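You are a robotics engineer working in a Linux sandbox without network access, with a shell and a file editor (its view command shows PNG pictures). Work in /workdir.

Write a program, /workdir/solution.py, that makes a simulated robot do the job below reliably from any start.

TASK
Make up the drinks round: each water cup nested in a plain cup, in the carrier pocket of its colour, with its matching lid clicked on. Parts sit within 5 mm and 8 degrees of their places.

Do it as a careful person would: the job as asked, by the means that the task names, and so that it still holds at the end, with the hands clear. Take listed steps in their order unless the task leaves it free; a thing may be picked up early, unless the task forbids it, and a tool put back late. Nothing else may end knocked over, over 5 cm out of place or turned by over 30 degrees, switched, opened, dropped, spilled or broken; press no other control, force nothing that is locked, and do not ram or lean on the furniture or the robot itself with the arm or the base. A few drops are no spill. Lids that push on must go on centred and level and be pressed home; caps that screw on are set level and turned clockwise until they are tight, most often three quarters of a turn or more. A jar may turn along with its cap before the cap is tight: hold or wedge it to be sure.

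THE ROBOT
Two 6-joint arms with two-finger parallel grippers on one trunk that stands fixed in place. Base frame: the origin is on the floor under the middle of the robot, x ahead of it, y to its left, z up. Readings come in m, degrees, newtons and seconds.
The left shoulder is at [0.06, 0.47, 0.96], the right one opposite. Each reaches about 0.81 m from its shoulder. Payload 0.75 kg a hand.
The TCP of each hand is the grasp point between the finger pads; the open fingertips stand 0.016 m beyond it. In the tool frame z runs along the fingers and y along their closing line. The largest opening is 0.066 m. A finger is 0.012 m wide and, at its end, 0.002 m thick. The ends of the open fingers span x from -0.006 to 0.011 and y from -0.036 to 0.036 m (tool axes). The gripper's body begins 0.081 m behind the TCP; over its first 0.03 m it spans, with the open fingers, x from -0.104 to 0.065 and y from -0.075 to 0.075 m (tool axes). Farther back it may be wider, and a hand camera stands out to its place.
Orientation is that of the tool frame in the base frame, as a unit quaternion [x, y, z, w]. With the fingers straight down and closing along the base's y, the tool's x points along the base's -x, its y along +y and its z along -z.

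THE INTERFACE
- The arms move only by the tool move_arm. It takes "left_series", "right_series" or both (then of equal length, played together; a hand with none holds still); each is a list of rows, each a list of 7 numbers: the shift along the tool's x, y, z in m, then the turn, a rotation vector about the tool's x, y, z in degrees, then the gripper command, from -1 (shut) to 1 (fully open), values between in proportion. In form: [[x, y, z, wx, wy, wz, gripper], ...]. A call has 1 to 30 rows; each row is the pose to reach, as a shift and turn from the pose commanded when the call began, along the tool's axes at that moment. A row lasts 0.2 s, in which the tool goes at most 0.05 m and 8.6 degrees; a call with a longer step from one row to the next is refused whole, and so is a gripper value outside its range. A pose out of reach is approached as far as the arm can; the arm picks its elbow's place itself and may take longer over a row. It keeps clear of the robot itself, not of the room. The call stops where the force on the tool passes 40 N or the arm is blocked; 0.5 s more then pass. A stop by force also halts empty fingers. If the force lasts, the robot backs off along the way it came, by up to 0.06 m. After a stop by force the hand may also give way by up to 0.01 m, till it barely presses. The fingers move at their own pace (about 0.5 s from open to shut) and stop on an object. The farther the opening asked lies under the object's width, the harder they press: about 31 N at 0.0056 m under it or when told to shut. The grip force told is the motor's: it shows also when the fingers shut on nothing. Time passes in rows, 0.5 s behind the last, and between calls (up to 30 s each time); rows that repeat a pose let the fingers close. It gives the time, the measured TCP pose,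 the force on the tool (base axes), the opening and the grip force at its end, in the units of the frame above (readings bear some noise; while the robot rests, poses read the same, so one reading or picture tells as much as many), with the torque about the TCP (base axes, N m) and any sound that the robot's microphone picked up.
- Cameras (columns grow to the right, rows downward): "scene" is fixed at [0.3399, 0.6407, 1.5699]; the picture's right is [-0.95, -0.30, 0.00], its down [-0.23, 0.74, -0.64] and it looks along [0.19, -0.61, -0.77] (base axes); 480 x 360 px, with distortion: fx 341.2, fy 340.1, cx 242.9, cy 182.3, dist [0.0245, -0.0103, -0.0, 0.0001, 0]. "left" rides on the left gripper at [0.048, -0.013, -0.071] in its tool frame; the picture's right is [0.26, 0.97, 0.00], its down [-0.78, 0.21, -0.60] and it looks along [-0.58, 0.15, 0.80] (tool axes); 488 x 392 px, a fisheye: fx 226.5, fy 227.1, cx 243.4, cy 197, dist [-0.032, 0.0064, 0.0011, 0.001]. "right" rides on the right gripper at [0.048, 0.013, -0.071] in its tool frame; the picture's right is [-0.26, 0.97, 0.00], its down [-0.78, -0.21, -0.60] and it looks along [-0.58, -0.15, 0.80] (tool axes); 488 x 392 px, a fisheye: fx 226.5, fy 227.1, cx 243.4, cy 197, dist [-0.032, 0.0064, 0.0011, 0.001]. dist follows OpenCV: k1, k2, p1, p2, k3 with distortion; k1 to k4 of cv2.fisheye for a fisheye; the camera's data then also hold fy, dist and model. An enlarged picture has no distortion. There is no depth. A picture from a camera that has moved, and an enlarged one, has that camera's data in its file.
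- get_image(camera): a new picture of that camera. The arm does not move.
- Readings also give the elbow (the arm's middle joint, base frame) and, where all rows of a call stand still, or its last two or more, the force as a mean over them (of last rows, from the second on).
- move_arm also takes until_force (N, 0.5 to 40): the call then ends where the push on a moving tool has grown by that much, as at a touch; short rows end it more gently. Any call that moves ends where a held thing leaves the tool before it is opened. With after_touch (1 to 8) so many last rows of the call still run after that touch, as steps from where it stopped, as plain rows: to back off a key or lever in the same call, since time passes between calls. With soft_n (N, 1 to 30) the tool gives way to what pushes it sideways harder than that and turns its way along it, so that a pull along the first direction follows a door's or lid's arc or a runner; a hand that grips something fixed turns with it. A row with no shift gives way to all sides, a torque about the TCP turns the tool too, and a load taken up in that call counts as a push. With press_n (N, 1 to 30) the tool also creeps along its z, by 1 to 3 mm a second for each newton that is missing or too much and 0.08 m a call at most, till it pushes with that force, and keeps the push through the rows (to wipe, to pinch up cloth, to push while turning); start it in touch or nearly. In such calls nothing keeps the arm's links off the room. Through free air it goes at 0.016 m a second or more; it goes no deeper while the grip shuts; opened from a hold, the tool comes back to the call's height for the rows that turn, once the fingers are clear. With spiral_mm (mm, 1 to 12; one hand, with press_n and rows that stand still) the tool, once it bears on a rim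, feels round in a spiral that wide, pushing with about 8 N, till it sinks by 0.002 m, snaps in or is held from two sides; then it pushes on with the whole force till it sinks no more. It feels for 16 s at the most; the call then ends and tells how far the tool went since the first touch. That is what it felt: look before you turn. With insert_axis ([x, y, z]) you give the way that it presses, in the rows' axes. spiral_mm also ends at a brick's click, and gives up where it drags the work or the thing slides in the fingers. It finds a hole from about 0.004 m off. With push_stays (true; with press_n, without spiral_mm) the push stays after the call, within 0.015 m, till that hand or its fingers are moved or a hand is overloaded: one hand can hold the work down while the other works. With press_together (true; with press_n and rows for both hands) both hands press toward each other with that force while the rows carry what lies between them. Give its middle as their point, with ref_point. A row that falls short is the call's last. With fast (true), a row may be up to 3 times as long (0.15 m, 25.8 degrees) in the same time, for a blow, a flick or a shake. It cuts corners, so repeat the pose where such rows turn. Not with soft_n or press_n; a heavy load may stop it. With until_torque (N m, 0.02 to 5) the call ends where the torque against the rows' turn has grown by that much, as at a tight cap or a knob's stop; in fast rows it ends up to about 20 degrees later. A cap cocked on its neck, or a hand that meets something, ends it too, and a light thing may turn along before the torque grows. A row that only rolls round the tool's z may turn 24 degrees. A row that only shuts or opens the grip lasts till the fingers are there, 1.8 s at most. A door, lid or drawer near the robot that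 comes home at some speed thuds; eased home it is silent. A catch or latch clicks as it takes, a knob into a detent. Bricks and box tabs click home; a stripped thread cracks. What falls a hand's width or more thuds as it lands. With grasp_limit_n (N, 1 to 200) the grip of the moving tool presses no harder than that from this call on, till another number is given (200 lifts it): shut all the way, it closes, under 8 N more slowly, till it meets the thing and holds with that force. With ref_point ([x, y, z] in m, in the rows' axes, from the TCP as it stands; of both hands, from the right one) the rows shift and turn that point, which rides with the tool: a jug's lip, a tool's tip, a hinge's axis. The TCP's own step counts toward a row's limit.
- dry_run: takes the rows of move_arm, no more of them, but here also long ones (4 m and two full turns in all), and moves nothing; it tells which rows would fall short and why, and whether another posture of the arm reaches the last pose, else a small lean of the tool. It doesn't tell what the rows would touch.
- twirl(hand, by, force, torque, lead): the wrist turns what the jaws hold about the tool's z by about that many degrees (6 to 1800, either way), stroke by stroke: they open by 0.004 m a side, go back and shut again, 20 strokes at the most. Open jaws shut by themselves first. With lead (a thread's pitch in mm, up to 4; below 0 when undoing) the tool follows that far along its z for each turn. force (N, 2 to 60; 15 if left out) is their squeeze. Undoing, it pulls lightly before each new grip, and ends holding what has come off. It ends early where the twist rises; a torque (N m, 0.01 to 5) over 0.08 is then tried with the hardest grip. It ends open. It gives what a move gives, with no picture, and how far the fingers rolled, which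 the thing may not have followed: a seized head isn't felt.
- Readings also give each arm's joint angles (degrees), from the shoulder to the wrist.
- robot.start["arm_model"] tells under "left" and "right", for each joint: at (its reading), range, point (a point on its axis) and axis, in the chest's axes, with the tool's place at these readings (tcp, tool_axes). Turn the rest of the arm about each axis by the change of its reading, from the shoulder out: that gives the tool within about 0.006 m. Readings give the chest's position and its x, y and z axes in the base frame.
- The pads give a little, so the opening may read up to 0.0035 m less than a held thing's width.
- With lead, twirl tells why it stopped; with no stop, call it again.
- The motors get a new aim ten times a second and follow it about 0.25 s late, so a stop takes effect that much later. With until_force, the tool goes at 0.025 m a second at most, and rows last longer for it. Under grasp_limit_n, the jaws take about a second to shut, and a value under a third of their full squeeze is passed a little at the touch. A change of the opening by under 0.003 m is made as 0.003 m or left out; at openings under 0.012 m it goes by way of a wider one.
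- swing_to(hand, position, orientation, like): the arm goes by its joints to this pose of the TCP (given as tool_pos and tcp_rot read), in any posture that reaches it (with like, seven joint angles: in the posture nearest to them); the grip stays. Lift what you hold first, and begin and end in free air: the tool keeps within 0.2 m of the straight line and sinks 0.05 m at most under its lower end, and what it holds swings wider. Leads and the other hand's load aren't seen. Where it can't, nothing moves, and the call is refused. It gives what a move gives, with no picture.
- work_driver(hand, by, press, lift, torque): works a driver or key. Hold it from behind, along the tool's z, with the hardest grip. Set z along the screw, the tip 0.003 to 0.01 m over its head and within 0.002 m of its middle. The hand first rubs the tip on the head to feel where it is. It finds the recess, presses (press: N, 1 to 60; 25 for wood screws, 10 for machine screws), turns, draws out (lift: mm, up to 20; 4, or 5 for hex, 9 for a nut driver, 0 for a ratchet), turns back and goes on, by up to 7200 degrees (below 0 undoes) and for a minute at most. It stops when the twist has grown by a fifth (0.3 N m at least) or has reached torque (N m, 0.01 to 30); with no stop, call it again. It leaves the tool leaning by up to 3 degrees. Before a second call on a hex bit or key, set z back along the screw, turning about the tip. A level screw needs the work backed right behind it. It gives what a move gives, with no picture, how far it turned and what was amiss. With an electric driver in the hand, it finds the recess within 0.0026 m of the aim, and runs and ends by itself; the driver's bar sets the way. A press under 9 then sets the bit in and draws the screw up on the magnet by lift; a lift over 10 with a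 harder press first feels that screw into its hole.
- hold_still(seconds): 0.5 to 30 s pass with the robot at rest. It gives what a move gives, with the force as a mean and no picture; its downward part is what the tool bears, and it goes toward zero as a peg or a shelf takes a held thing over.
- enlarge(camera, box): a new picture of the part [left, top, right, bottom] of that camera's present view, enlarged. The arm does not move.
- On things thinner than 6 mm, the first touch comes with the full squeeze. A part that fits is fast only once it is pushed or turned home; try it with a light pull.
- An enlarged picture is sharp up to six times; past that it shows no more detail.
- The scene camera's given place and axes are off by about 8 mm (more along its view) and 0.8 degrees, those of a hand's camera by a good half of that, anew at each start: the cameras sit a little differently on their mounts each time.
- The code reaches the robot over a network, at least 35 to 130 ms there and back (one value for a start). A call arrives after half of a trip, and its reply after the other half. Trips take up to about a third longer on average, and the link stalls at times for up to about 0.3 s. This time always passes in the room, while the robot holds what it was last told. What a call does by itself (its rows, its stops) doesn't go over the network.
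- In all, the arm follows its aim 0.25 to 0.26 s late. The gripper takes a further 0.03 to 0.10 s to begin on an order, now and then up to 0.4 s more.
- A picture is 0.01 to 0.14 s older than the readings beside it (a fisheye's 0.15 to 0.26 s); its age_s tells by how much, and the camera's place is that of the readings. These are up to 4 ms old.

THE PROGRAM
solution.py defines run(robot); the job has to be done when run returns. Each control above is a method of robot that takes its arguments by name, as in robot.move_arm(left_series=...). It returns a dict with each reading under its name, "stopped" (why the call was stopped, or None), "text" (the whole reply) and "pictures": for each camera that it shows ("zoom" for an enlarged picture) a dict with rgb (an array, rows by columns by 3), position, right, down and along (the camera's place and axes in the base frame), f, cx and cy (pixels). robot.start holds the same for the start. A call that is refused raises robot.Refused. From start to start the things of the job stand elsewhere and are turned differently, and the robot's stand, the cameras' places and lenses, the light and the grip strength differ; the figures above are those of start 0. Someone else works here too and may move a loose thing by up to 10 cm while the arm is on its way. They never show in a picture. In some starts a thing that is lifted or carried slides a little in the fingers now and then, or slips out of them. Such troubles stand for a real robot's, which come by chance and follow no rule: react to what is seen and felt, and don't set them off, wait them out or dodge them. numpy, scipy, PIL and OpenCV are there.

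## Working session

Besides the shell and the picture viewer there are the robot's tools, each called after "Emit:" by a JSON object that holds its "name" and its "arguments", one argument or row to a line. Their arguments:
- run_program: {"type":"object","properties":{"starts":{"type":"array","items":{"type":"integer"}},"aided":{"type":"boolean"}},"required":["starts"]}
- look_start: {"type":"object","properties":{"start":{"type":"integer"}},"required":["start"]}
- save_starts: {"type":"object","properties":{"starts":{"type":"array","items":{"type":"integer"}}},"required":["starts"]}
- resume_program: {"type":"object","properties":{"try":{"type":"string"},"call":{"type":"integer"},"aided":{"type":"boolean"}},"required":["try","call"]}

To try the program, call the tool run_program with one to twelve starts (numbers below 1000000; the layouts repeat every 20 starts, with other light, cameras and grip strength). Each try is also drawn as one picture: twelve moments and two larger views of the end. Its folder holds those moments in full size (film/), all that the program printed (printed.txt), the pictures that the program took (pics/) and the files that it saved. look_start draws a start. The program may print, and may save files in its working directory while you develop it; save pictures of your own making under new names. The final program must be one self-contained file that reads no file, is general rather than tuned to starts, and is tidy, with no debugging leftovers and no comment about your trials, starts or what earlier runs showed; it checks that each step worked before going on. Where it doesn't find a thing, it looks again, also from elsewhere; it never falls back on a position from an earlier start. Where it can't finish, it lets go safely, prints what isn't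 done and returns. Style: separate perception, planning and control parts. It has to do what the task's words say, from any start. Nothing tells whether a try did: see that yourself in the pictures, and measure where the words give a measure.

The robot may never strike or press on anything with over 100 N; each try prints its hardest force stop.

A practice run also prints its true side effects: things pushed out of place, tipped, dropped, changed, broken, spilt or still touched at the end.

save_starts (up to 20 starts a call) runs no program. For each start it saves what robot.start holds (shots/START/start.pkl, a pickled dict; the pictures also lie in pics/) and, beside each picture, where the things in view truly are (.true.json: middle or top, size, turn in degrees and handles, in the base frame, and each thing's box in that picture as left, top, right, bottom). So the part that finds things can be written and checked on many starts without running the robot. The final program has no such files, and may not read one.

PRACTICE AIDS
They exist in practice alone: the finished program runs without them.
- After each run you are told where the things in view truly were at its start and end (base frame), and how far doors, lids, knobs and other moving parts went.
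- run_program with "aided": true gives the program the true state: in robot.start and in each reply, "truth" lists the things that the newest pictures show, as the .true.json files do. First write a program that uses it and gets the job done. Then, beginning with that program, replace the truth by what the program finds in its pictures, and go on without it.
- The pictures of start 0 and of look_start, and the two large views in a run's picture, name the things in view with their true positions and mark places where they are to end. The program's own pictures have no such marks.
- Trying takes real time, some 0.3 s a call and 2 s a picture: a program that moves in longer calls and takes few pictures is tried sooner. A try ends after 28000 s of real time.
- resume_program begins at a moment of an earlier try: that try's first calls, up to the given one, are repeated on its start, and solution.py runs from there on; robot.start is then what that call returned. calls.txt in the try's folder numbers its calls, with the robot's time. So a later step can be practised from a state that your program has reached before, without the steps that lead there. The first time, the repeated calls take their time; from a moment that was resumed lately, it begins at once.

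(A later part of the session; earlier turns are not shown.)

```bash
cd /workdir; grep -v "stops so far" runs/031_start59/log.txt | cut -c1-200 | sed -n '201,600p' | grep -n -E "ODD|PRINT|TAKE|DELIVER|SEATED|HELD|fingers" | cut -c1-200 | head -120; cat runs/031_start59/printed.txt | tail -20
```

```text
2:   #153 fingers 0.047 -> 0.0540 force 5.8 drift [-0.5  0.3 -0.4]
3:   #154 ODD {'stopped': 'stopped in row 12 (left hand): the held thing left the tool; the commanded pose is now the measured one', 'heard': 'thud'}
5:PRINT Setback: the left arm was stopped: stopped in row 12 (left hand): the held thing left the tool; the commanded pose is now the measured one
43:TAKE right yellow water cup [ 590.1 -186.3  754.9] pocket 1 tilt 28 cost 1.0
55:   #202 fingers 0.047 -> 0.0536 force 6.9 drift [-0.9  1.3 -0.3]
57:  #204 LOOK69 r t386 [-0.   0.3 -0.2] [0.1 0.1 0.1] HELD 0.96 sq0.127 [0.1 1.2 0.2] [-0.6 -0.2 -0. ] C:99 gwc:99 bwc:100 MISSING 1
59: DELIVER yellow water cup
61:  #206 LOOK70 r t390 [-0.1 -0.6 -0.2] [ 0.   0.1 -0.1] HELD 0.85 sq0.124 [ 0.1 -0.1 -0.5] [-0.   0.4  0. ] C:96 bl:100 yl:95 pc:98 pc:98 bwc:76 MISSING 1
64:  #209 LOOK71 r t394 [ 0.3  0.1 -0. ] [ 0.  -0.1 -0. ] HELD 0.94 sq0.122 [ 0.3  0.1 -1.1] [0.2 0.5 0. ] C:97 bl:100 yl:96 pc:91 pc:98 MISSING 1
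71:   #215 fingers 0.066 -> 0.0657 force 0.1 drift [-0.4  1.3  0.2]
74: SEATED yellow water cup [-0.4  0.3 -1.4] [   0.2   -0.2 -156. ] 0.9833347371634492 [496.7   9.6 771. ]
76:TAKE right green water cup [ 620.5 -271.4  755.2] pocket 0 tilt 44 cost 6.2
85:   #224 fingers 0.047 -> 0.0543 force 6.7 drift [-0.7  0.8 -0.5]
87:  #226 LOOK76 r t426 [-0.2 -0.1 -0.4] [-0.  -0.1  0. ] HELD 0.90 sq0.112 [0.5 1.5 0.2] [-0.3 -0.8 -0. ] C:90 MISSING 1
89: DELIVER green water cup
91:  #228 LOOK77 r t431 [-0.1 -0.2 -0.8] [-0.  -0.1 -0. ] HELD 0.86 sq0.121 [-0.3  0.3  0.1] [ 0.2  0.  -0. ] C:88 pc:85 pc:98 bwc:98 MISSING 1
96:  #233 LOOK78 r t438 [0.  0.2 0. ] [-0.1 -0.1  0. ] HELD 0.88 sq0.123 [-0.2 -0.   0.1] [-0.  0.  0.] C:97 bl:100 pc:63 pc:87 bwc:100 ywc:100 MISSING 1
100:   #236 fingers 0.066 -> 0.0661 force 0.0 drift [ 2.3 -0.3  5.3]
103: SEATED green water cup [ 0.1  0.3 -0.4] [   0.9   -0.1 -144. ] 0.9805258258089575 [498.8 102.7 772. ]
191:TAKE left blue lid [392.2 191.4 754.4] pocket 2 tilt 40 cost 3.8
202:   #330 fingers 0.040 -> 0.0490 force 8.1 drift [1.3 0.8 0.8]
204:  #332 LOOK119 l t628 [-0.2  0.2  0. ] [ 0.1  0.  -0. ] HELD 1.00 sq0.006 [-0.3  0.3  0.4] [-0.1  0.4  0.1] C:100 rl:100 yl:100 bwc:91 MISSING 1
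206: DELIVER blue lid
208:  #334 LOOK120 l t633 [ 0.1  0.1 -0.5] [ 0.  -0.1  0. ] HELD 0.92 sq0.009 [-0.2  0.   0.1] [0.1 0.  0.5] C:92 pc:100 bwc:84 MISSING 1
212:  #338 LOOK121 l t639 [-0.1  0.2 -0. ] [0.1 0.  0. ] HELD 0.98 sq0.009 [ 0.2 -0.1 -0.1] [-0.1 -0.6 -0.5] C:88 pc:86 MISSING 1
218:   #343 ODD {'heard': 'snap'}
220:   #344 fingers 0.059 -> 0.0593 force 0.0 drift [-0.4  0.2 -2.7]
223: SEATED blue lid [ 0.6  0.2 -1.3] [0.3 0.5 0.4] 1.0 [588.5   8.6 827.8]
225:TAKE left yellow lid [391.9 101.6 754.3] pocket 1 tilt 24 cost 0.5
235:   #354 fingers 0.040 -> 0.0502 force 8.3 drift [ 0.8 -0.5  0.7]
237:  #356 LOOK126 l t669 [-0.2 -0.1  0. ] [-0.1 -0.  -0. ] HELD 1.00 sq0.009 [ 0.7 -1.3  0.9] [-0.2  0.1 -0.2] C:99 rl:100 bl:82 MISSING 1
239: DELIVER yellow lid
241:  #358 LOOK127 l t673 [-0.2  0.2 -0.3] [ 0.  -0.1 -0. ] HELD 0.98 sq0.010 [-0.1 -0.   0.1] [0.1 0.2 0.2] C:95 gl:100 pc:90 ywc:97 gwc:100 MISSING 1
245:  #362 LOOK128 l t679 [-0.   0.1  0.3] [0. 0. 0.] HELD 0.91 sq0.007 [ 0.3 -0.  -0.2] [-0.1 -0.1 -0. ] C:96 gl:100 pc:77 gwc:100 MISSING 1
254:   #370 ODD {'heard': 'snap'}
256:   #371 fingers 0.059 -> 0.0589 force 0.0 drift [ 0.8  0.  -0.7]
259: SEATED yellow lid [ 0.3  0.5 -1.8] [-0.3  0.4  0.8] 1.0 [496.8  11.  827.5]
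261:TAKE right green lid [ 463.2 -139.5  753.9] pocket 0 tilt 44 cost 6.6
277:   #387 fingers 0.040 -> 0.0502 force 8.2 drift [-0.1  0.7 -0.1]
279:  #389 LOOK134 r t724 [0.1 0.6 0.1] [0.1 0.1 0. ] HELD 1.00 sq0.004 [-1.7  1.9  0.7] [-0.1  0.1 -0.6] C:99 rl:100 pc:90 yl:81 MISSING 1
281: DELIVER green lid
282:   #390 ODD {'stopped': 'stopped in row 17 (right hand): the held thing left the tool; the commanded pose is now the measured one'}
284:PRINT Setback: the right arm was stopped: stopped in row 17 (right hand): the held thing left the tool; the commanded pose is now the measured one
Setback: the left arm was stopped: stopped in row 1 (left hand): the held thing left the tool; the commanded pose is now the measured one
Setback: the left arm was stopped: stopped in row 12 (left hand): the held thing left the tool; the commanded pose is now the measured one
Setback: the right arm was stopped: stopped in row 17 (right hand): the held thing left the tool; the commanded pose is now the measured one
Not done: the green lid of the green pocket, the red water cup of the red pocket, the red lid of the red pocket.
calls 514 looks 187 robot time 973.1 wall 2384
```

View /workdir/runs/031_start59/film.png

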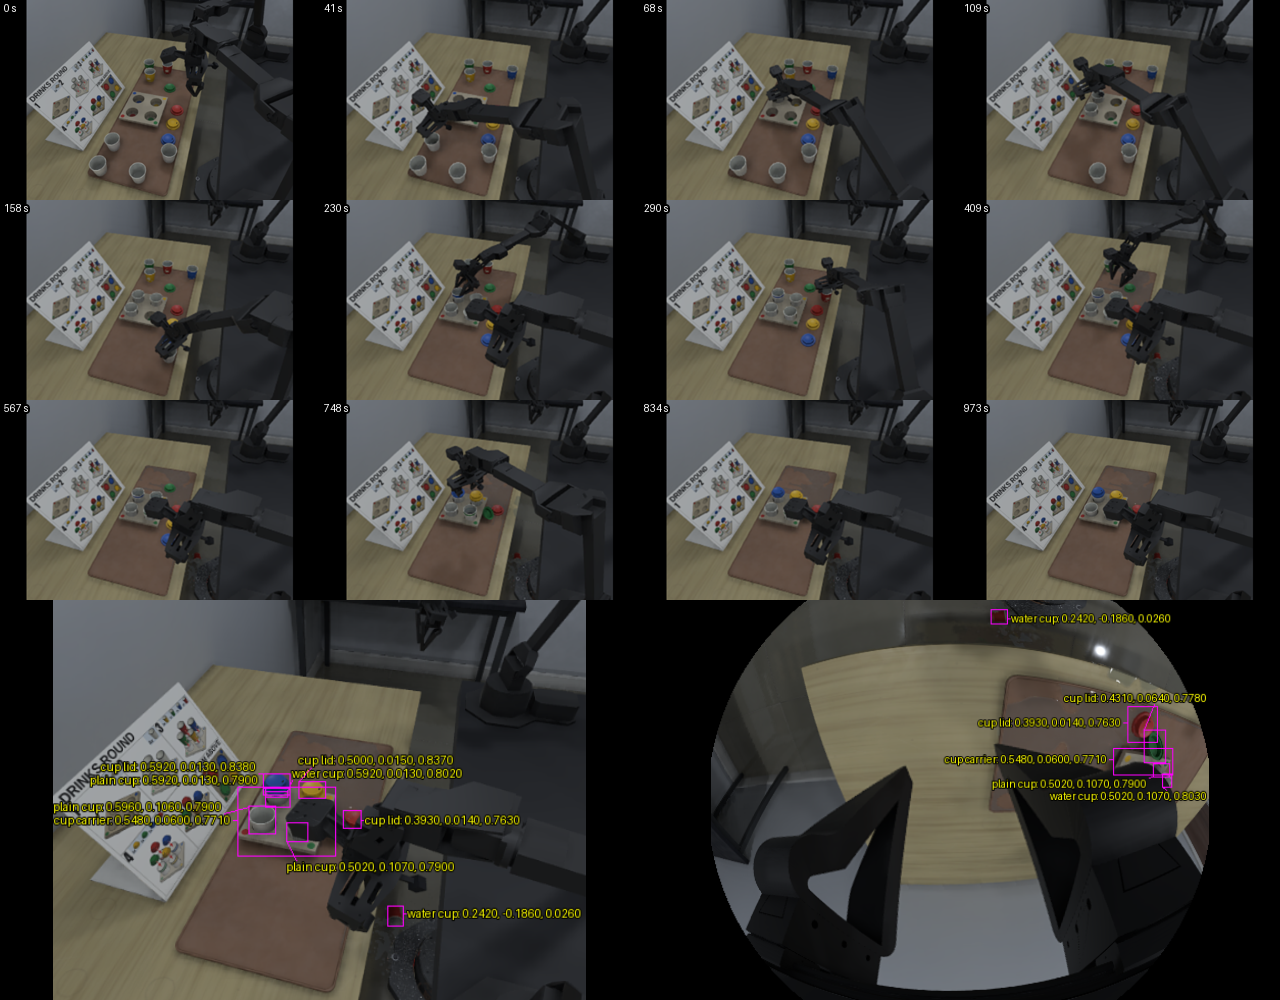

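```bash
cd /workdir; cat src/40_control.py src/30_planning.py
```

```text
# ======================================================================================
# Control: moving a soft arm to true poses, and working its fingers and camera
# ======================================================================================

ROW_TIME, ROW_SHIFT, ROW_TURN = 0.2, 0.048, 8.3 * DEG
MOST_ROWS, MOST_TURN = 30, 150 * DEG  # of one call
FREE_SPEED, LOADED_SPEED, FINE_SPEED = 0.2, 0.13, 0.04
STIFFNESS = np.array([0.75, 4.0, 3.5, 0.6, 1.5, 0.4]) / DEG  # of the joints, in N m per radian


class Setback(Exception):
    """A step did not work out, and the job has to go on from a fresh look."""


def tool_reading(reply, hand):
    return Pose(reply[f"{hand}_tool_pos"], Rotation.from_quat(reply[f"{hand}_tcp_rot"]).as_matrix())


class Arm:
    """One arm.  It steers the frame of the part that it holds, or is about to take."""

    def __init__(self, robot, hand, body):
        self.robot, self.hand, self.body, self.chain = robot, hand, body, body.chain
        self.grip = Pose([0, 0, 0])  # the tool in the steered frame
        self.held = None
        self.clicks = 0  # how many it has heard
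        self.fingers = OPENING  # the opening asked for
        self.command = tool_reading(robot.start, hand)  # the pose last asked for
        self.in_step = False  # whether that pose is known exactly
        self.lag_errors = np.zeros((2, 6))
        self.read(robot.start)

    def read(self, reply):
        self.reply, self.opening = reply, reply[f"{self.hand}_opening"]
        angles = np.radians(reply[f"{self.hand}_joint angles"])[self.chain.used]
        self.q = self.chain.joints_at(tool_reading(reply, self.hand), angles)
        self.listen(reply)

    def listen(self, reply):
        self.clicks += any(sound in str(reply.get("heard")) for sound in ("snap", "click"))

    @property
    def gripping(self):
        return self.opening > self.fingers + 0.002 or self.reply[f"{self.hand}_finger_force"] > 0.45

    # ---- where the arm is, and where its joints have to go

    def frame_at(self, q):
        return self.body.tool(q)[0] @ self.grip.inverse()

    @property
    def frame(self):
        return self.frame_at(self.q)

    def posture(self, goal, near, yaw_slack=2 * DEG, roll_slack=8 * DEG):
        """Joint angles near `near` that put the frame at `goal`.  The slacks tell how freely the
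        frame's yaw may differ, and how freely the forearm may roll."""
        weight = 1 / np.r_[[0.0001] * 3, 0.05 * DEG, 0.05 * DEG, yaw_slack]
        q, pull = near.copy(), np.diag(1 / np.r_[[30 * DEG] * 3, roll_slack, [30 * DEG] * 2])
        for _ in range(12):
            tool, by_errors = self.body.tool(q)
            frame, jacobian = tool @ self.grip.inverse(), by_errors[:, :6]
            jacobian[:3] += np.cross(jacobian[3:].T, frame.p - tool.p).T
            wanted = np.r_[frame.twist_to(goal) * weight, pull @ (near - q)]
            rows = np.vstack([jacobian * weight[:, None], pull])
            step = np.linalg.lstsq(rows, wanted, rcond=None)[0]
            largest = np.abs(step).max()
            q += step * min(1, 8 * DEG / max(largest, 1e-9))
            q[2] = max(q[2], self.chain.zeros[2] + 8 * DEG)
            if largest < 0.02 * DEG:
                break
        return q

    def path_to(self, end, speed):
        """One posture a row, easing the frame round the shoulder to the posture `end`."""
        first, last = self.frame, self.frame_at(end)
        offsets = np.array([first.p, last.p]) - self.chain.shoulder
        polar = np.array([[math.hypot(x, y), math.atan2(y, x), z] for x, y, z in offsets])
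        count = math.ceil(max(np.linalg.norm(last.p - first.p) / (speed * ROW_TIME),
                              np.abs(end - self.q).max() / (6 * DEG), 1e-3))
        ramp = min(count, 3)
        shares = np.convolve(np.ones(count), np.ones(ramp)).cumsum() / (count * ramp)
        path = []
        for share in shares[:-1]:
            radius, angle, height = polar[0] + share * (polar[1] - polar[0])
            guess = self.q + share * (end - self.q)
            axes = self.frame_at(guess).R
            if self.held:
                upright = first.R[:, 2] + share * (last.R[:, 2] - first.R[:, 2])
                axes = turn(np.cross(axes[:, 2], upright)) @ axes
            place = self.chain.shoulder + [*turned(radius, 0, angle), height]
            path.append(self.posture(Pose(place, axes), guess, 90 * DEG))
        return path + [end]

    def lag(self, q, senses):
        """How far from its command friction and weight leave each joint, after it has turned
        forward (1) or back (-1).  A command half way between the two (0) holds it still."""
        tool, _, joints = self.chain.forward(q)
        masses = np.array([joints[2], joints[4], tool.p]) - self.chain.shoulder
        load = np.linalg.norm(masses[:, :2], axis=1) @ [0.4, 0.4, 0.2]
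        forward, back = self.lag_errors + DEG * np.array([
            [-0.2, 1.37 * load - 0.24, 0.03, -0.25, -0.3, -0.25],
            [0.2, 4.8 * load + 0.59, 0.93, 0.25, 0.25, 0.25]])
        return (forward + back + senses * (forward - back)) / 2

    # ---- moving

    def resync(self):
        """Make the robot's command known, by asking for the pose at which the tool is."""
        tool = self.chain.forward(self.q)[0]
        self.read(self.robot.swing_to(
            hand=self.hand, position=tool.p.tolist(),
            orientation=Rotation.from_matrix(tool.R).as_quat().tolist(),
            like=list(self.reply[f"{self.hand}_joint angles"])))
        self.command, self.in_step = tool, True

    def send(self, poses, **options):
        """Command these poses in turn, with rows put in where a step would be too long."""
        steps = [self.command]
        for pose in poses:
            before, twist = steps[-1], steps[-1].twist_to(pose)
            shift, angle = np.linalg.norm(twist.reshape(2, 3), axis=1)
            count = 1 + int(max(shift / ROW_SHIFT, angle / ROW_TURN))
            steps += [before.moved(twist * (k + 1) / count) for k in range(count)]
        steps.pop(0)
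        while steps:
            rows, origin, twist = [], self.command, np.zeros(6)
            while steps and len(rows) < MOST_ROWS and np.linalg.norm(twist[3:]) < MOST_TURN:
                self.command = steps.pop(0)
                twist = origin.twist_to(self.command)
                rows.append(np.r_[twist[:3] @ origin.R, twist[3:] @ origin.R / DEG,
                                  2 * self.fingers / OPENING - 1].tolist())
            self.read(self.robot.move_arm(**{f"{self.hand}_series": rows}, **options))
            fell_short = next((key for key in self.reply if "out of reach" in key), None)
            trouble = self.reply["stopped"] or fell_short
            if trouble:
                self.command, self.in_step = tool_reading(self.reply, self.hand), False
                raise Setback(f"the {self.hand} arm was stopped: {trouble}")

    def follow(self, path):
        """Take the joints through the postures of `path`, leading each by its lag."""
        track = np.array([self.q, *path])
        senses, mark, turning = np.zeros((len(path), 6)), self.q.copy(), np.zeros(6)
        for k, q in enumerate(path):
            moved = np.abs(q - mark) > 0.06 * DEG
            turning[moved], mark[moved] = np.sign(q - mark)[moved], q[moved]
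            senses[k] = turning
        # The first row only takes up the slack, and the last two let the arm come to rest.
        senses = [senses[min(1, len(path) - 1)], *senses]
        commands = [q - self.lag(q, sense) for q, sense in zip(track, senses)]
        self.send([self.chain.forward(q)[0] for q in commands + commands[-1:] * 2])
        miss = np.clip(self.q - path[-1], -0.5 * DEG, 0.5 * DEG) * self.in_step
        rolls = math.sin(self.q[4]) ** 2  # with a straight wrist, one roll stands in for the other
        self.lag_errors += 0.35 * miss * [1, 1, 1, rolls, 1, rolls] * [turning > 0, turning < 0]

    def travel(self, goal):
        """Go a long way, through free air."""
        if not self.in_step:
            self.resync()
        tool = goal @ self.grip
        near = self.chain.joints_for(self.chain.bends(tool.p, tool.R))
        if np.isnan(near).any():
            raise Setback(f"the {self.hand} arm cannot reach that far")
        speed = LOADED_SPEED if self.held else FREE_SPEED
        self.follow(self.path_to(self.posture(goal, near), speed))

    def reach(self, goal, speed=FINE_SPEED):
        """Go a short way, in a straight line.  The forearm follows small turns poorly while the
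        wrist is straight, so a correction is left to the other joints."""
        correcting = np.linalg.norm(goal.p - self.frame.p) < 0.006
        end = self.posture(goal, self.q, roll_slack=(0.25 if correcting else 8) * DEG)
        self.follow(self.path_to(end, speed))

    def miss(self, goal):
        """How far the frame is from `goal`: across, in height, and in lean."""
        twist = self.frame.twist_to(goal)
        return np.array([np.linalg.norm(twist[:2]), abs(twist[2]), np.linalg.norm(twist[3:5])])

    def settle(self, goal, tolerance):
        """Go to `goal`, and correct by the joints' readings till the frame is that near it."""
        if self.posture(goal, self.q)[2] < self.chain.zeros[2] + 14 * DEG:
            raise Setback(f"the {self.hand} arm would be stretched too far")
        learnt = self.lag_errors.copy()
        for attempt in range(5):
            before = self.frame.p
            self.reach(goal)
            if (self.miss(goal) < tolerance).all():
                return
            place = self.frame.p
            if attempt and place[2] > goal.p[2] + 0.005 and np.linalg.norm(place - before) < 0.001:
                self.lag_errors = learnt
                raise Setback(f"something is in the way of the {self.hand} hand")

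    def lower(self, goal):
        """Go the last few millimetres down to `goal`, or till the held part rests on something."""
        learnt = self.lag_errors.copy()
        for _ in range(3):
            self.reach(goal, FINE_SPEED / 3)
            if self.frame.p[2] < goal.p[2] + 0.0015:
                break
        self.lag_errors = learnt

    def rise(self, height):
        frame = self.frame
        if frame.p[2] < height - 0.005:
            self.reach(Pose([*frame.p[:2], height], frame.R), LOADED_SPEED / 2)

    def push(self, q, force):
        """Press straight down at the frame, by commanding the soft joints past the posture `q`."""
        lever = self.frame_at(q).p - self.body.tool(q)[0].p
        torques = -force * np.r_[UP, np.cross(lever, UP)] @ self.chain.forward(q)[1]
        command = q - self.lag(q, np.array([0, 1, 0, 0, 0, 0])) + torques / STIFFNESS
        pose = self.chain.forward(command)[0]
        self.send([self.command.moved(self.command.twist_to(pose) / 2)] + [pose] * 3)

    def set_fingers(self, opening, force=10.0):
        """Open or shut the fingers, with the joints held still."""
        self.fingers = opening
        still = self.chain.forward(self.q - self.lag(self.q, 0))[0]
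        try:
            self.send([still] * 8, grasp_limit_n=force)
        except Setback:
            # A soft cup that flexes under the closing fingers can pass for one that has left them.
            if "left the tool" not in str(self.reply["stopped"]):
                raise
            self.command = still

    # ---- seeing

    def view(self):
        """A new picture, with the camera and the held part placed as they are believed to be."""
        reply = self.robot.get_image(camera=self.hand)
        self.listen(reply)
        picture = Picture(reply["pictures"][self.hand])
        if self.body.mount is None:
            nominal = tool_reading(self.reply, self.hand).inverse() @ picture.pose
            mount, match = fit_mount(picture, nominal, self.opening)
            if match < CERTAIN:
                raise Setback(f"the {self.hand} fingers do not show clearly")
            self.body.mount = mount
        view = View(picture, self.body, self.q, [])
        view.aim()
        picture.mask_fingers(view.tool, self.opening)
        if self.held:
            self.held.pose = self.frame
            view.held.append(self.held)
        return view


# ======================================================================================
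# Planning: which hand takes which part, by which grip, and where it sets it down
# ======================================================================================

TILTS, TURNS = np.arange(0, 57, 4) * DEG, np.arange(0, 360, 6) * DEG
VIEWING_HEIGHT = 1.0
RELAY_COST, SKEW_COST = 8.0, 60.0  # of setting a part down on the way, and of a lid left askew
# Points of the left hand that could meet a neighbour: its camera's underside and its body.
HAND_POINTS = np.array(
    [[x, y, z] for x, z in ((0.058, -0.063), (0.066, -0.08)) for y in np.linspace(-0.031, 0.002, 4)]
    + [[x, y, z] for x, z in ((0.037, -0.081), (0.045, -0.11)) for y in np.arange(-3, 4) * 0.025])
FINGER_POINTS = np.vstack([np.linspace(TIP_FRONT, FINGER_KNEE, 4, endpoint=False),
                           TIP_BACK, FINGER_HEEL, FINGER_ROOT[:3]])


def open_width(thing):
    """How far the fingers stand open on their way to and from a part."""
    return 0.059 if thing.kind == "lid" else OPENING


def closing(thing):
    """The opening asked for, and the force allowed, to hold a part.  A plain cup is so soft that
    it is held by the opening alone: a set force would dent it."""
    if thing.kind == "lid":
        return 0.04, 10.0
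    return (0.055, 10.0) if thing.colour == "white" else (0.047, 9.0)


def grip_on(thing, tilt):
    """The tool's pose in the part's frame, for a grip across a cup's rim or a lid's boss."""
    if thing.kind == "lid":
        pad, height = np.array([0.0055, 0, 0.0105]) + tilt * np.array([0.0025, 0, 0.002]), 0.0125
    else:
        pad, height = np.array([0.0045, 0, 0.001 if thing.colour == "white" else 0.0065]), 0.061
    axes = tool_axes(0, tilt)
    return Pose(height * UP - axes @ pad, axes)


def release_height(cup, grip):
    """The height over its seat to which a cup is lowered.  A full cup jumps if it drops into the
    plain one, so it is set down firmly, as far as the fingertips stay off the rim below."""
    if cup.colour == "white":
        return 0.0
    tips = min((grip @ on_finger(TIP_FRONT, side, cup.width))[2] for side in (-1, 1))
    return max(CUP_HEIGHT - SEAT_HEIGHTS[1] + 0.001 - tips, -0.0015)


def distance_to(thing, points):
    """How far the points are from a thing, taken as a column that stands on the tray."""
    local = thing.pose.inverse() @ points
    if thing.kind == "carrier":
        beside = np.abs(local[..., :2]).max(-1) - CARRIER_HALF
    else:
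        beside = np.hypot(local[..., 0], local[..., 1]) - LID_RADIUS
    return np.maximum(beside, local[..., 2] - thing.height)


@dataclass
class Pick:
    hand: str
    thing: Thing
    grip: Pose  # the tool in the part's frame
    pocket: int
    cost: float
    origin: Pose | None = None  # where the part stood when the fingers shut on it


@dataclass
class Placing:
    spot: Pose | None  # where on the tray the part is set down; None for its seat in the carrier
    spin: float  # by how much the part is turned there


class Planner:
    """Rates a part's grips, laid out by tilt and by turn about the part, at places of the map."""

    def __init__(self, scene, thing, pocket):
        self.scene, self.thing = scene, thing
        self.seat = scene.seat(pocket, len(scene.stacks[pocket]))
        self.pocket, self.grips = pocket, [grip_on(thing, tilt) for tilt in TILTS]
        self.skew_costs = np.where((TURNS > 0) & (thing.kind == "lid"), SKEW_COST, 0.0)
        self.arrivals = {hand: self.onward(self.rate(hand, self.seat), self.skew_costs)
                         for hand in HANDS}

    def rate(self, hand, pose, grips=None):
        """The cost of each grip with the part at `pose`.  Measured `grips` get more leeway."""
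        chain, leeway, grips = self.scene.bodies[hand].chain, grips is not None, grips or self.grips
        spins = np.array([pose.spun(angle).R for angle in TURNS])
        axes = np.array([spins @ grip.R for grip in grips])
        places = np.array([spins @ grip.p for grip in grips]) + pose.p
        tilt = np.arccos(np.clip(-axes[..., 2, 2], -1, 1))
        cost = ((tilt - 16 * DEG) / (22 * DEG)) ** 2
        lifts = (0, carrying_height(self.scene) - pose.p[2])
        bends = np.array([chain.bends(places + lift * UP, axes) for lift in lifts])
        _, _, elbow, roll, bend, spin = np.moveaxis(bends, -1, 0) / DEG
        joints = chain.joints_for(bends)
        room = np.minimum(joints - chain.limits[:, 0], chain.limits[:, 1] - joints).min(-1)
        # A wrist that straightens on the way up must not be bent sideways, or it flips over.
        flips = (bend[0] * bend[1] < 0) & (np.abs(bend * np.sin(roll * DEG)) > 3 + leeway)
        fits = ((elbow > 19 - 5 * leeway) & (room > (2.5 - 1.5 * leeway) * DEG) & ~flips
                & (np.abs(roll) < np.where(bend > 10, 70, 35) + 10 * leeway) & (np.abs(spin) < 150))
        strain = ((np.maximum(55 - elbow, 0) / 20) ** 3 + (roll / 45) ** 2 + (spin / 130) ** 2
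                  + np.exp(-(bend / 12) ** 2) + 10 * np.exp(-np.abs(room) / (3 * DEG)))
        cost = cost + np.where(fits, strain, np.inf).mean(0)
        gap = self.clearance(hand, places, axes, pose)
        crowding = (np.maximum(0.016 - gap, 0) / 0.006) ** 2
        return np.where(gap > 0.005 - 0.003 * leeway, cost + crowding, np.inf)

    def clearance(self, hand, places, axes, pose):
        fingers = [on_finger(FINGER_POINTS, side, open_width(self.thing)) for side in (-1, 1)]
        points = np.vstack([HAND_POINTS * [1, 1 if hand == "left" else -1, 1], *fingers])
        points = places[..., None, :] + points @ axes.swapaxes(-1, -2)
        gap = points[..., :len(HAND_POINTS), 2].min(-1) - TRAY_Z - 0.003
        for other in self.scene.things:
            apart = np.linalg.norm((other.pose.p - pose.p)[:2])
            if other is self.scene.carrier or (other is not self.thing and 0.04 < apart < 0.19):
                gap = np.minimum(gap, distance_to(other, points).min(-1))
        return gap

    @staticmethod
    def onward(costs, spin_costs):
        """For each grip, the least cost of setting the part down, over all spins of the part."""
        spun = [np.roll(costs, -k, axis=1) + extra for k, extra in enumerate(spin_costs)]
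        return np.min(spun, axis=0)

    def spots(self):
        """Free places on the tray, each with the cost of finishing from there for each spin."""
        scene = self.scene
        known = np.vstack([scene.footing, (scene.carrier.pose @ (0.06 * CORNERS))[:, :2]])
        sides = ConvexHull(known).equations
        others = [other for other in scene.things if other is not self.thing]
        for x in np.arange(known[:, 0].min(), known[:, 0].max(), 0.025):
            for y in np.arange(known[:, 1].min(), known[:, 1].max(), 0.025):
                spot = standing((x, y))
                if (sides @ [x, y, 1]).max() > 0.005 or np.linalg.norm(spot.p - self.seat.p) > 0.33:
                    continue
                gap = min(distance_to(other, spot.p) for other in others) - LID_RADIUS
                if gap > 0.012:
                    rates = {hand: self.rate(hand, spot) for hand in HANDS}
                    finish = [min((np.roll(rates[hand], -k, axis=1) + self.arrivals[hand]).min()
                                  for hand in HANDS) for k in range(len(TURNS))]
                    yield spot, rates, np.array(finish) + RELAY_COST + 0.02 / gap

    def allows(self, hand, grip):
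        """Whether the hand can take the part by this grip where the part now stands."""
        return np.isfinite(self.rate(hand, self.thing.pose, [grip])[0, 0])

    def pick(self, relay):
        """The best way to take the part, straight to its seat or else by way of a free spot."""
        after = dict(self.arrivals)
        for _, rates, finish in self.spots() if relay else []:
            for hand in HANDS:
                after[hand] = np.minimum(after[hand], self.onward(rates[hand], finish))
        totals = np.array([self.rate(hand, self.thing.pose) + after[hand] for hand in HANDS])
        hand, tilt, spin = np.unravel_index(totals.argmin(), totals.shape)
        grip = Pose([0, 0, 0]).spun(TURNS[spin]) @ self.grips[tilt]
        return Pick(HANDS[hand], self.thing, grip, self.pocket, totals.min())

    def placing(self, hand, grip):
        """The best place for the part as it is now held; None if the hand can reach none."""
        costs = self.rate(hand, self.seat, [grip])[0] + self.skew_costs
        options = [(costs.min(), Placing(None, TURNS[costs.argmin()]))]
        for spot, _, finish in self.spots() if costs.min() > 2 * RELAY_COST else []:
            costs = self.rate(hand, spot, [grip])[0] + np.minimum(finish, 2 * SKEW_COST)
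            options.append((costs.min(), Placing(spot, TURNS[costs.argmin()])))
        cost, placing = min(options, key=lambda option: option[0])
        return placing if np.isfinite(cost) else None


def carrying_height(scene):
    """The height at which the foot of a carried part clears everything else."""
    return max([TRAY_Z + CUP_HEIGHT] + [thing.top[2] for thing in scene.things]) + 0.024


def next_pick(scene, pockets):
    """The next transfer.  Far pockets come first, since the hand reaches over the near ones."""
    def remoteness(pocket):
        return min(np.linalg.norm(scene.seat(pocket, 0).p - body.chain.shoulder)
                   for body in scene.bodies.values())

    picks, best = [], None
    for pocket in sorted(pockets, key=remoteness, reverse=True):
        planners = [Planner(scene, thing, pocket) for thing in scene.loose
                    if str(thing) == str(scene.next_part(pocket))]
        for relay in (False, True):
            picks += [planner.pick(relay) for planner in planners]
            best = min(picks, key=lambda pick: pick.cost, default=None)
            if best and best.cost < (4 if relay else 1.6) * RELAY_COST:
                return best
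    return best if best and np.isfinite(best.cost) else None


def viewpoint(chain, place):
    """A tool pose, high over the tray, whose camera has `place` in the clear part of its view."""
    offset = np.asarray(place)[:2] - chain.shoulder[:2]
    reach = np.clip(np.linalg.norm(offset) - 0.09, 0.25, 0.56)
    tilt = np.interp(reach, (0.44, 0.56), (8 * DEG, 24 * DEG))
    x, y = chain.shoulder[:2] + reach * unit(offset)
    return Pose([x, y, VIEWING_HEIGHT], tool_axes(bearing(offset), tilt))


def parking(chain, tilt):
    """A tool pose that is out of the other arm's way."""
    azimuth = -math.copysign(15 * DEG, chain.shoulder[1])
    place = chain.shoulder + turn(UP * azimuth) @ [0.23 + 0.2 * math.sin(tilt), 0, 0.08]
    return Pose(place, tool_axes(azimuth, tilt))
```

```bash
cd /workdir; cat dev/s5.py; cat dev/tr.py; cat dev/wrap.py | head -150; sed -n '150,160p;388,394p' runs/031_start59/calls.txt | cut -c1-260
```

```text
"""belief error of the held thing at each look (true minus believed, relative to tool): detects slides"""
from rl import *
import io,contextlib
for run,ns in (('015_start16',(108,)),('016_start33',(130,133)),('016_start38',(98,)),('020_start34',(147,)),('020_start42',(205,)),('020_start33',(116,)),('015_start12',(28,)),('016_start25',(86,))):
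    D=dev(run); print(run)
    for i,L in enumerate(D['looks']):
        if min(ns)-5<=L['n']<=max(ns)+4:
            job=S._loads(L['state'],Fake(L)); arm=job.arms[L['hand']]
            if not arm.held: continue
            def err(arm):
                c=arm.frame@(UP*arm.held.height/2); t=min((t for t in L['truth'] if 'cup' in t['name'] and 'carrier' not in t['name']),key=lambda t:np.linalg.norm(t['centre']-c))
                return S._radial(arm,t['centre']-c)*1000,t['tilt'],round(np.degrees(arm.frame.lean),1)
            b=err(arm)
            with contextlib.redirect_stdout(io.StringIO()): job,v=replay(L,job)
            print('  #',L['n'],'before',*b,'after',*err(arm),'op',arm.opening)
"""tr.py RUN x y i j : truth of things near (x,y) in looks i..j"""
import pickle,sys,glob,numpy as np
D=pickle.load(open(glob.glob('/workdir/runs/%s*/dev.pkl'%sys.argv[1])[0],'rb')); p=np.array(sys.argv[2:4],float)
for i in range(int(sys.argv[4]),int(sys.argv[5])+1):
    L=D['looks'][i]; print(i,'#%d'%L['n'],' | '.join('%s %s y%s t%s'%(t['name'],np.round(np.array(t['centre'])*1000,1).tolist(),t['yaw'],t.get('tilt')) for t in L['truth'] if np.linalg.norm(t['centre'][:2]-p)<.045))


# ---------------- development wrapper (not part of the final program) ----------------
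import io, pickle, time, traceback, os
np.set_printoptions(precision=1, suppress=True, linewidth=220)
class _P(pickle.Pickler):
    def persistent_id(s, o):
        if isinstance(o, _Robot): return ('robot', '')
        if isinstance(o, type) and o.__name__ == 'Refused': return ('refused', '')
        if isinstance(o, type) and globals().get(o.__name__) is o and o.__module__ == Pose.__module__: return ('class', o.__name__)
class _U(pickle.Unpickler):
    robot = None
    def persistent_load(s, k): return s.robot if k[0] == 'robot' else getattr(s.robot, 'Refused', KeyError) if k[0] == 'refused' else globals()[k[1]]
    def find_class(s, m, n): return getattr(s.robot, 'Refused', KeyError) if n == 'Refused' else super().find_class(m, n)
def _dumps(o):
    f = io.BytesIO(); _P(f).dump(o); return f.getvalue()
def _loads(b, robot=None):
    u = _U(io.BytesIO(b)); u.robot = robot; o = u.load(); job = o[0] if isinstance(o, tuple) else o
    for t in job.scene.things + [a.held for a in job.arms.values() if a.held]:
        if not hasattr(t, 'clicked'): t.clicked = False
    return o
_LOG, _LOOKS, _CALLS, _CHECK = [], [], [], {}
def _say(*a): _LOG.append(' '.join(str(x) for x in a))
_print = print
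def print(*a): _say('PRINT', *a); _print(*a)
class _Robot:
    def __init__(s, r):
        s.r, s.start, s.Refused, s.n, s.truth, s.t = r, r.start, r.Refused, 0, None, 0
    def __getattr__(s, name):
        if name.startswith('__'): raise AttributeError(name)
        def call(**kw):
            s.n += 1; r = getattr(s.r, name)(**kw); s.t = r.get('time_s', s.t)
            if name == 'get_image': s.pic = r['pictures'][kw['camera']]; s.truth = r.get('truth')
            _CALLS.append((s.n, name, kw, {k: v for k, v in r.items() if k not in ('pictures', 'text')}))
            odd = {k: v for k, v in r.items() if not k.startswith(('left_', 'right_', 'chest', 'left joints allow', 'right joints allow')) and k not in ('text', 'pictures', 'truth', 'time_s', 'taken') and v is not None}
            if odd: _say('   #%d ODD' % s.n, {k: v for k, v in odd.items() if not k.startswith('stopped in')})
            return r
        return call
def _short(t): return ''.join(w[0] for w in str(t).split()) if t.kind != 'carrier' else 'C'
def _radial(arm, v):
    a = bearing(arm.frame.p - arm.chain.shoulder); return turn(UP * -a) @ v
def _wrap(cls, name):
    def deco(f):
        g = getattr(cls, name); setattr(cls, name, lambda s, *a, **k: f(g, s, *a, **k))
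    return deco
@_wrap(Arm, 'follow')
def _(g, s, path):
    q0 = s.q.copy()
    try: g(s, path)
    finally:
        d = s.frame_at(path[-1]).twist_to(s.frame)
        _say('   #%d %s move n%d err' % (s.robot.n, s.hand[0], len(path)), _radial(s, d[:3]) * 1000, _radial(s, d[3:]) / DEG, 'want', np.round((path[-1] - q0) / DEG, 2).tolist(), 'miss', np.round((s.q - path[-1]) / DEG, 2).tolist(), 'F', s.reply[s.hand + '_ft_force'])
@_wrap(Arm, 'set_fingers')
def _(g, s, o, *a):
    f = s.frame; g(s, o, *a)
    _say('   #%d fingers %.3f -> %.4f force %s drift' % (s.robot.n, o, s.opening, s.reply[s.hand + '_finger_force']), _radial(s, s.frame.p - f.p) * 1000)
@_wrap(Arm, 'push')
def _(g, s, q, f):
    g(s, q, f); d = s.frame_at(q).twist_to(s.frame)
    _say('   #%d push %d' % (s.robot.n, f), _radial(s, d[:3]) * 1000, _radial(s, d[3:]) / DEG, 'F', _radial(s, np.array(s.reply[s.hand + '_ft_force'])), 'op', s.opening)
@_wrap(Job, 'look')
def _(g, s, arm):
    state, t0, f0, g0 = _dumps(s), time.time(), arm.body.tool(arm.q)[0], arm.grip
    try: return g(s, arm)
    finally:
        R = arm.robot; pic = dict(R.pic); pic['rgb'] = cv2.imencode('.png', np.asarray(pic['rgb']))[1]
        _LOOKS.append(dict(n=R.n, hand=arm.hand, state=state, pic=pic, truth=R.truth))
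        d = f0.twist_to(arm.body.tool(arm.q)[0]); held = ''
        if arm.held:
            e = (f0 @ g0.inverse()).twist_to(f0 @ arm.grip.inverse())
            held = 'HELD %.2f sq%.3f %s %s' % (arm.held.match or 0, arm.held.squeeze, _radial(arm, e[:3]) * 1000, _radial(arm, e[3:]) / DEG)
        _say('  #%d LOOK%d %s t%.0f' % (R.n, len(_LOOKS) - 1, arm.hand[0], R.t), _radial(arm, d[:3]) * 1000, _radial(arm, d[3:]) / DEG, held,
             ' '.join('%s:%.0f' % (_short(t), 100 * t.match) for t in s.scene.things if t.match is not None),
             'MISSING %d' % len(s.scene.missing([a.held for a in s.arms.values() if a.held])) if s.scene.missing([a.held for a in s.arms.values() if a.held]) else '')
@_wrap(Job, 'steer')
def _(g, s, arm, mark, goal, h, tol):
    g(s, arm, mark, goal, h, tol); d = goal().shifted(h * UP).twist_to(arm.frame)
    _say('  steered z%.3f' % (goal().p[2] + h), _radial(arm, d[:3]) * 1000, _radial(arm, d[3:]) / DEG, 'q', arm.q / DEG)
@_wrap(Job, 'take')
def _(g, s, p):
    _say('TAKE', p.hand, p.thing, p.thing.pose.p * 1000, 'pocket', p.pocket, 'tilt %.0f cost %.1f' % (np.degrees(np.arccos(-p.grip.R[2, 2])), p.cost)); g(s, p)
@_wrap(Job, 'deliver')
def _(g, s, p):
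    t, pocket = p.thing, p.pocket; _say(' DELIVER', t); g(s, p)
    st = s.scene.stacks[pocket]
    if t in st:
        d = s.scene.seat(pocket, st.index(t)).twist_to(t.pose); _say(' SEATED', t, d[:3] * 1000, d[3:] / DEG, t.match, t.pose.p * 1000)
@_wrap(Job, 'step')
def _(g, s):
    R = s.arms['left'].robot; _CHECK[R.n] = _dumps((s, None, None)); _say('STEP at call', R.n); return g(s)
@_wrap(Job, 'recover')
def _(g, s, *a):
    s._n = getattr(s, '_n', 0) + 1
    if s._n > MAX_SETBACKS: raise RuntimeError('too many setbacks')
    return g(s, *a)
MAX_SETBACKS = 10
_run = run
def run(robot):
    R = _Robot(robot); t0 = time.time()
    try:
        if RESUME:
            R.n = RESUME[1]
            D = pickle.load(open('/workdir/runs/%s/dev.pkl' % RESUME[0], 'rb'))
            if R.n in D['check']: job, hand, pocket = _loads(D['check'][R.n], R)
            else:
                L = [L for L in D['looks'] if L['n'] == R.n + 1][0]; job, hand, pocket = _loads(L['state'], R), L['hand'], None
            experiment(job, hand, pocket, R)
        elif 'fresh' in globals(): fresh(Job(R), R)
        else: _run(R)
    except BaseException as e:
        if type(e).__name__ in ('KeyboardInterrupt', 'SystemExit'): raise
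        _say(traceback.format_exc()); _print(traceback.format_exc()[-500:])
    finally:
        _print('calls', R.n, 'looks', len(_LOOKS), 'robot time', R.t, 'wall %.0f' % (time.time() - t0))
        open('log.txt', 'w').write('\n'.join(_LOG) + '\n')
        pickle.dump(dict(looks=_LOOKS, calls=_CALLS, check=_CHECK, truth=robot.start.get('truth')), open('dev.pkl', 'wb'))
def experiment(job, hand, pocket, R):
    job.carry_out()
RESUME = None
150 287.2 s get_image
151 289.8 s move_arm
152 289.9 s get_image
153 292.4 s move_arm
154 295.7 s move_arm
155 295.9 s get_image
156 296.9 s swing_to
157 301.1 s move_arm
158 304.1 s move_arm
159 304.2 s get_image
160 306.9 s move_arm
388 724.5 s move_arm
389 724.6 s get_image
390 729.3 s move_arm
391 729.4 s get_image
392 730.4 s swing_to
393 734.9 s move_arm
394 737.9 s move_arm
```

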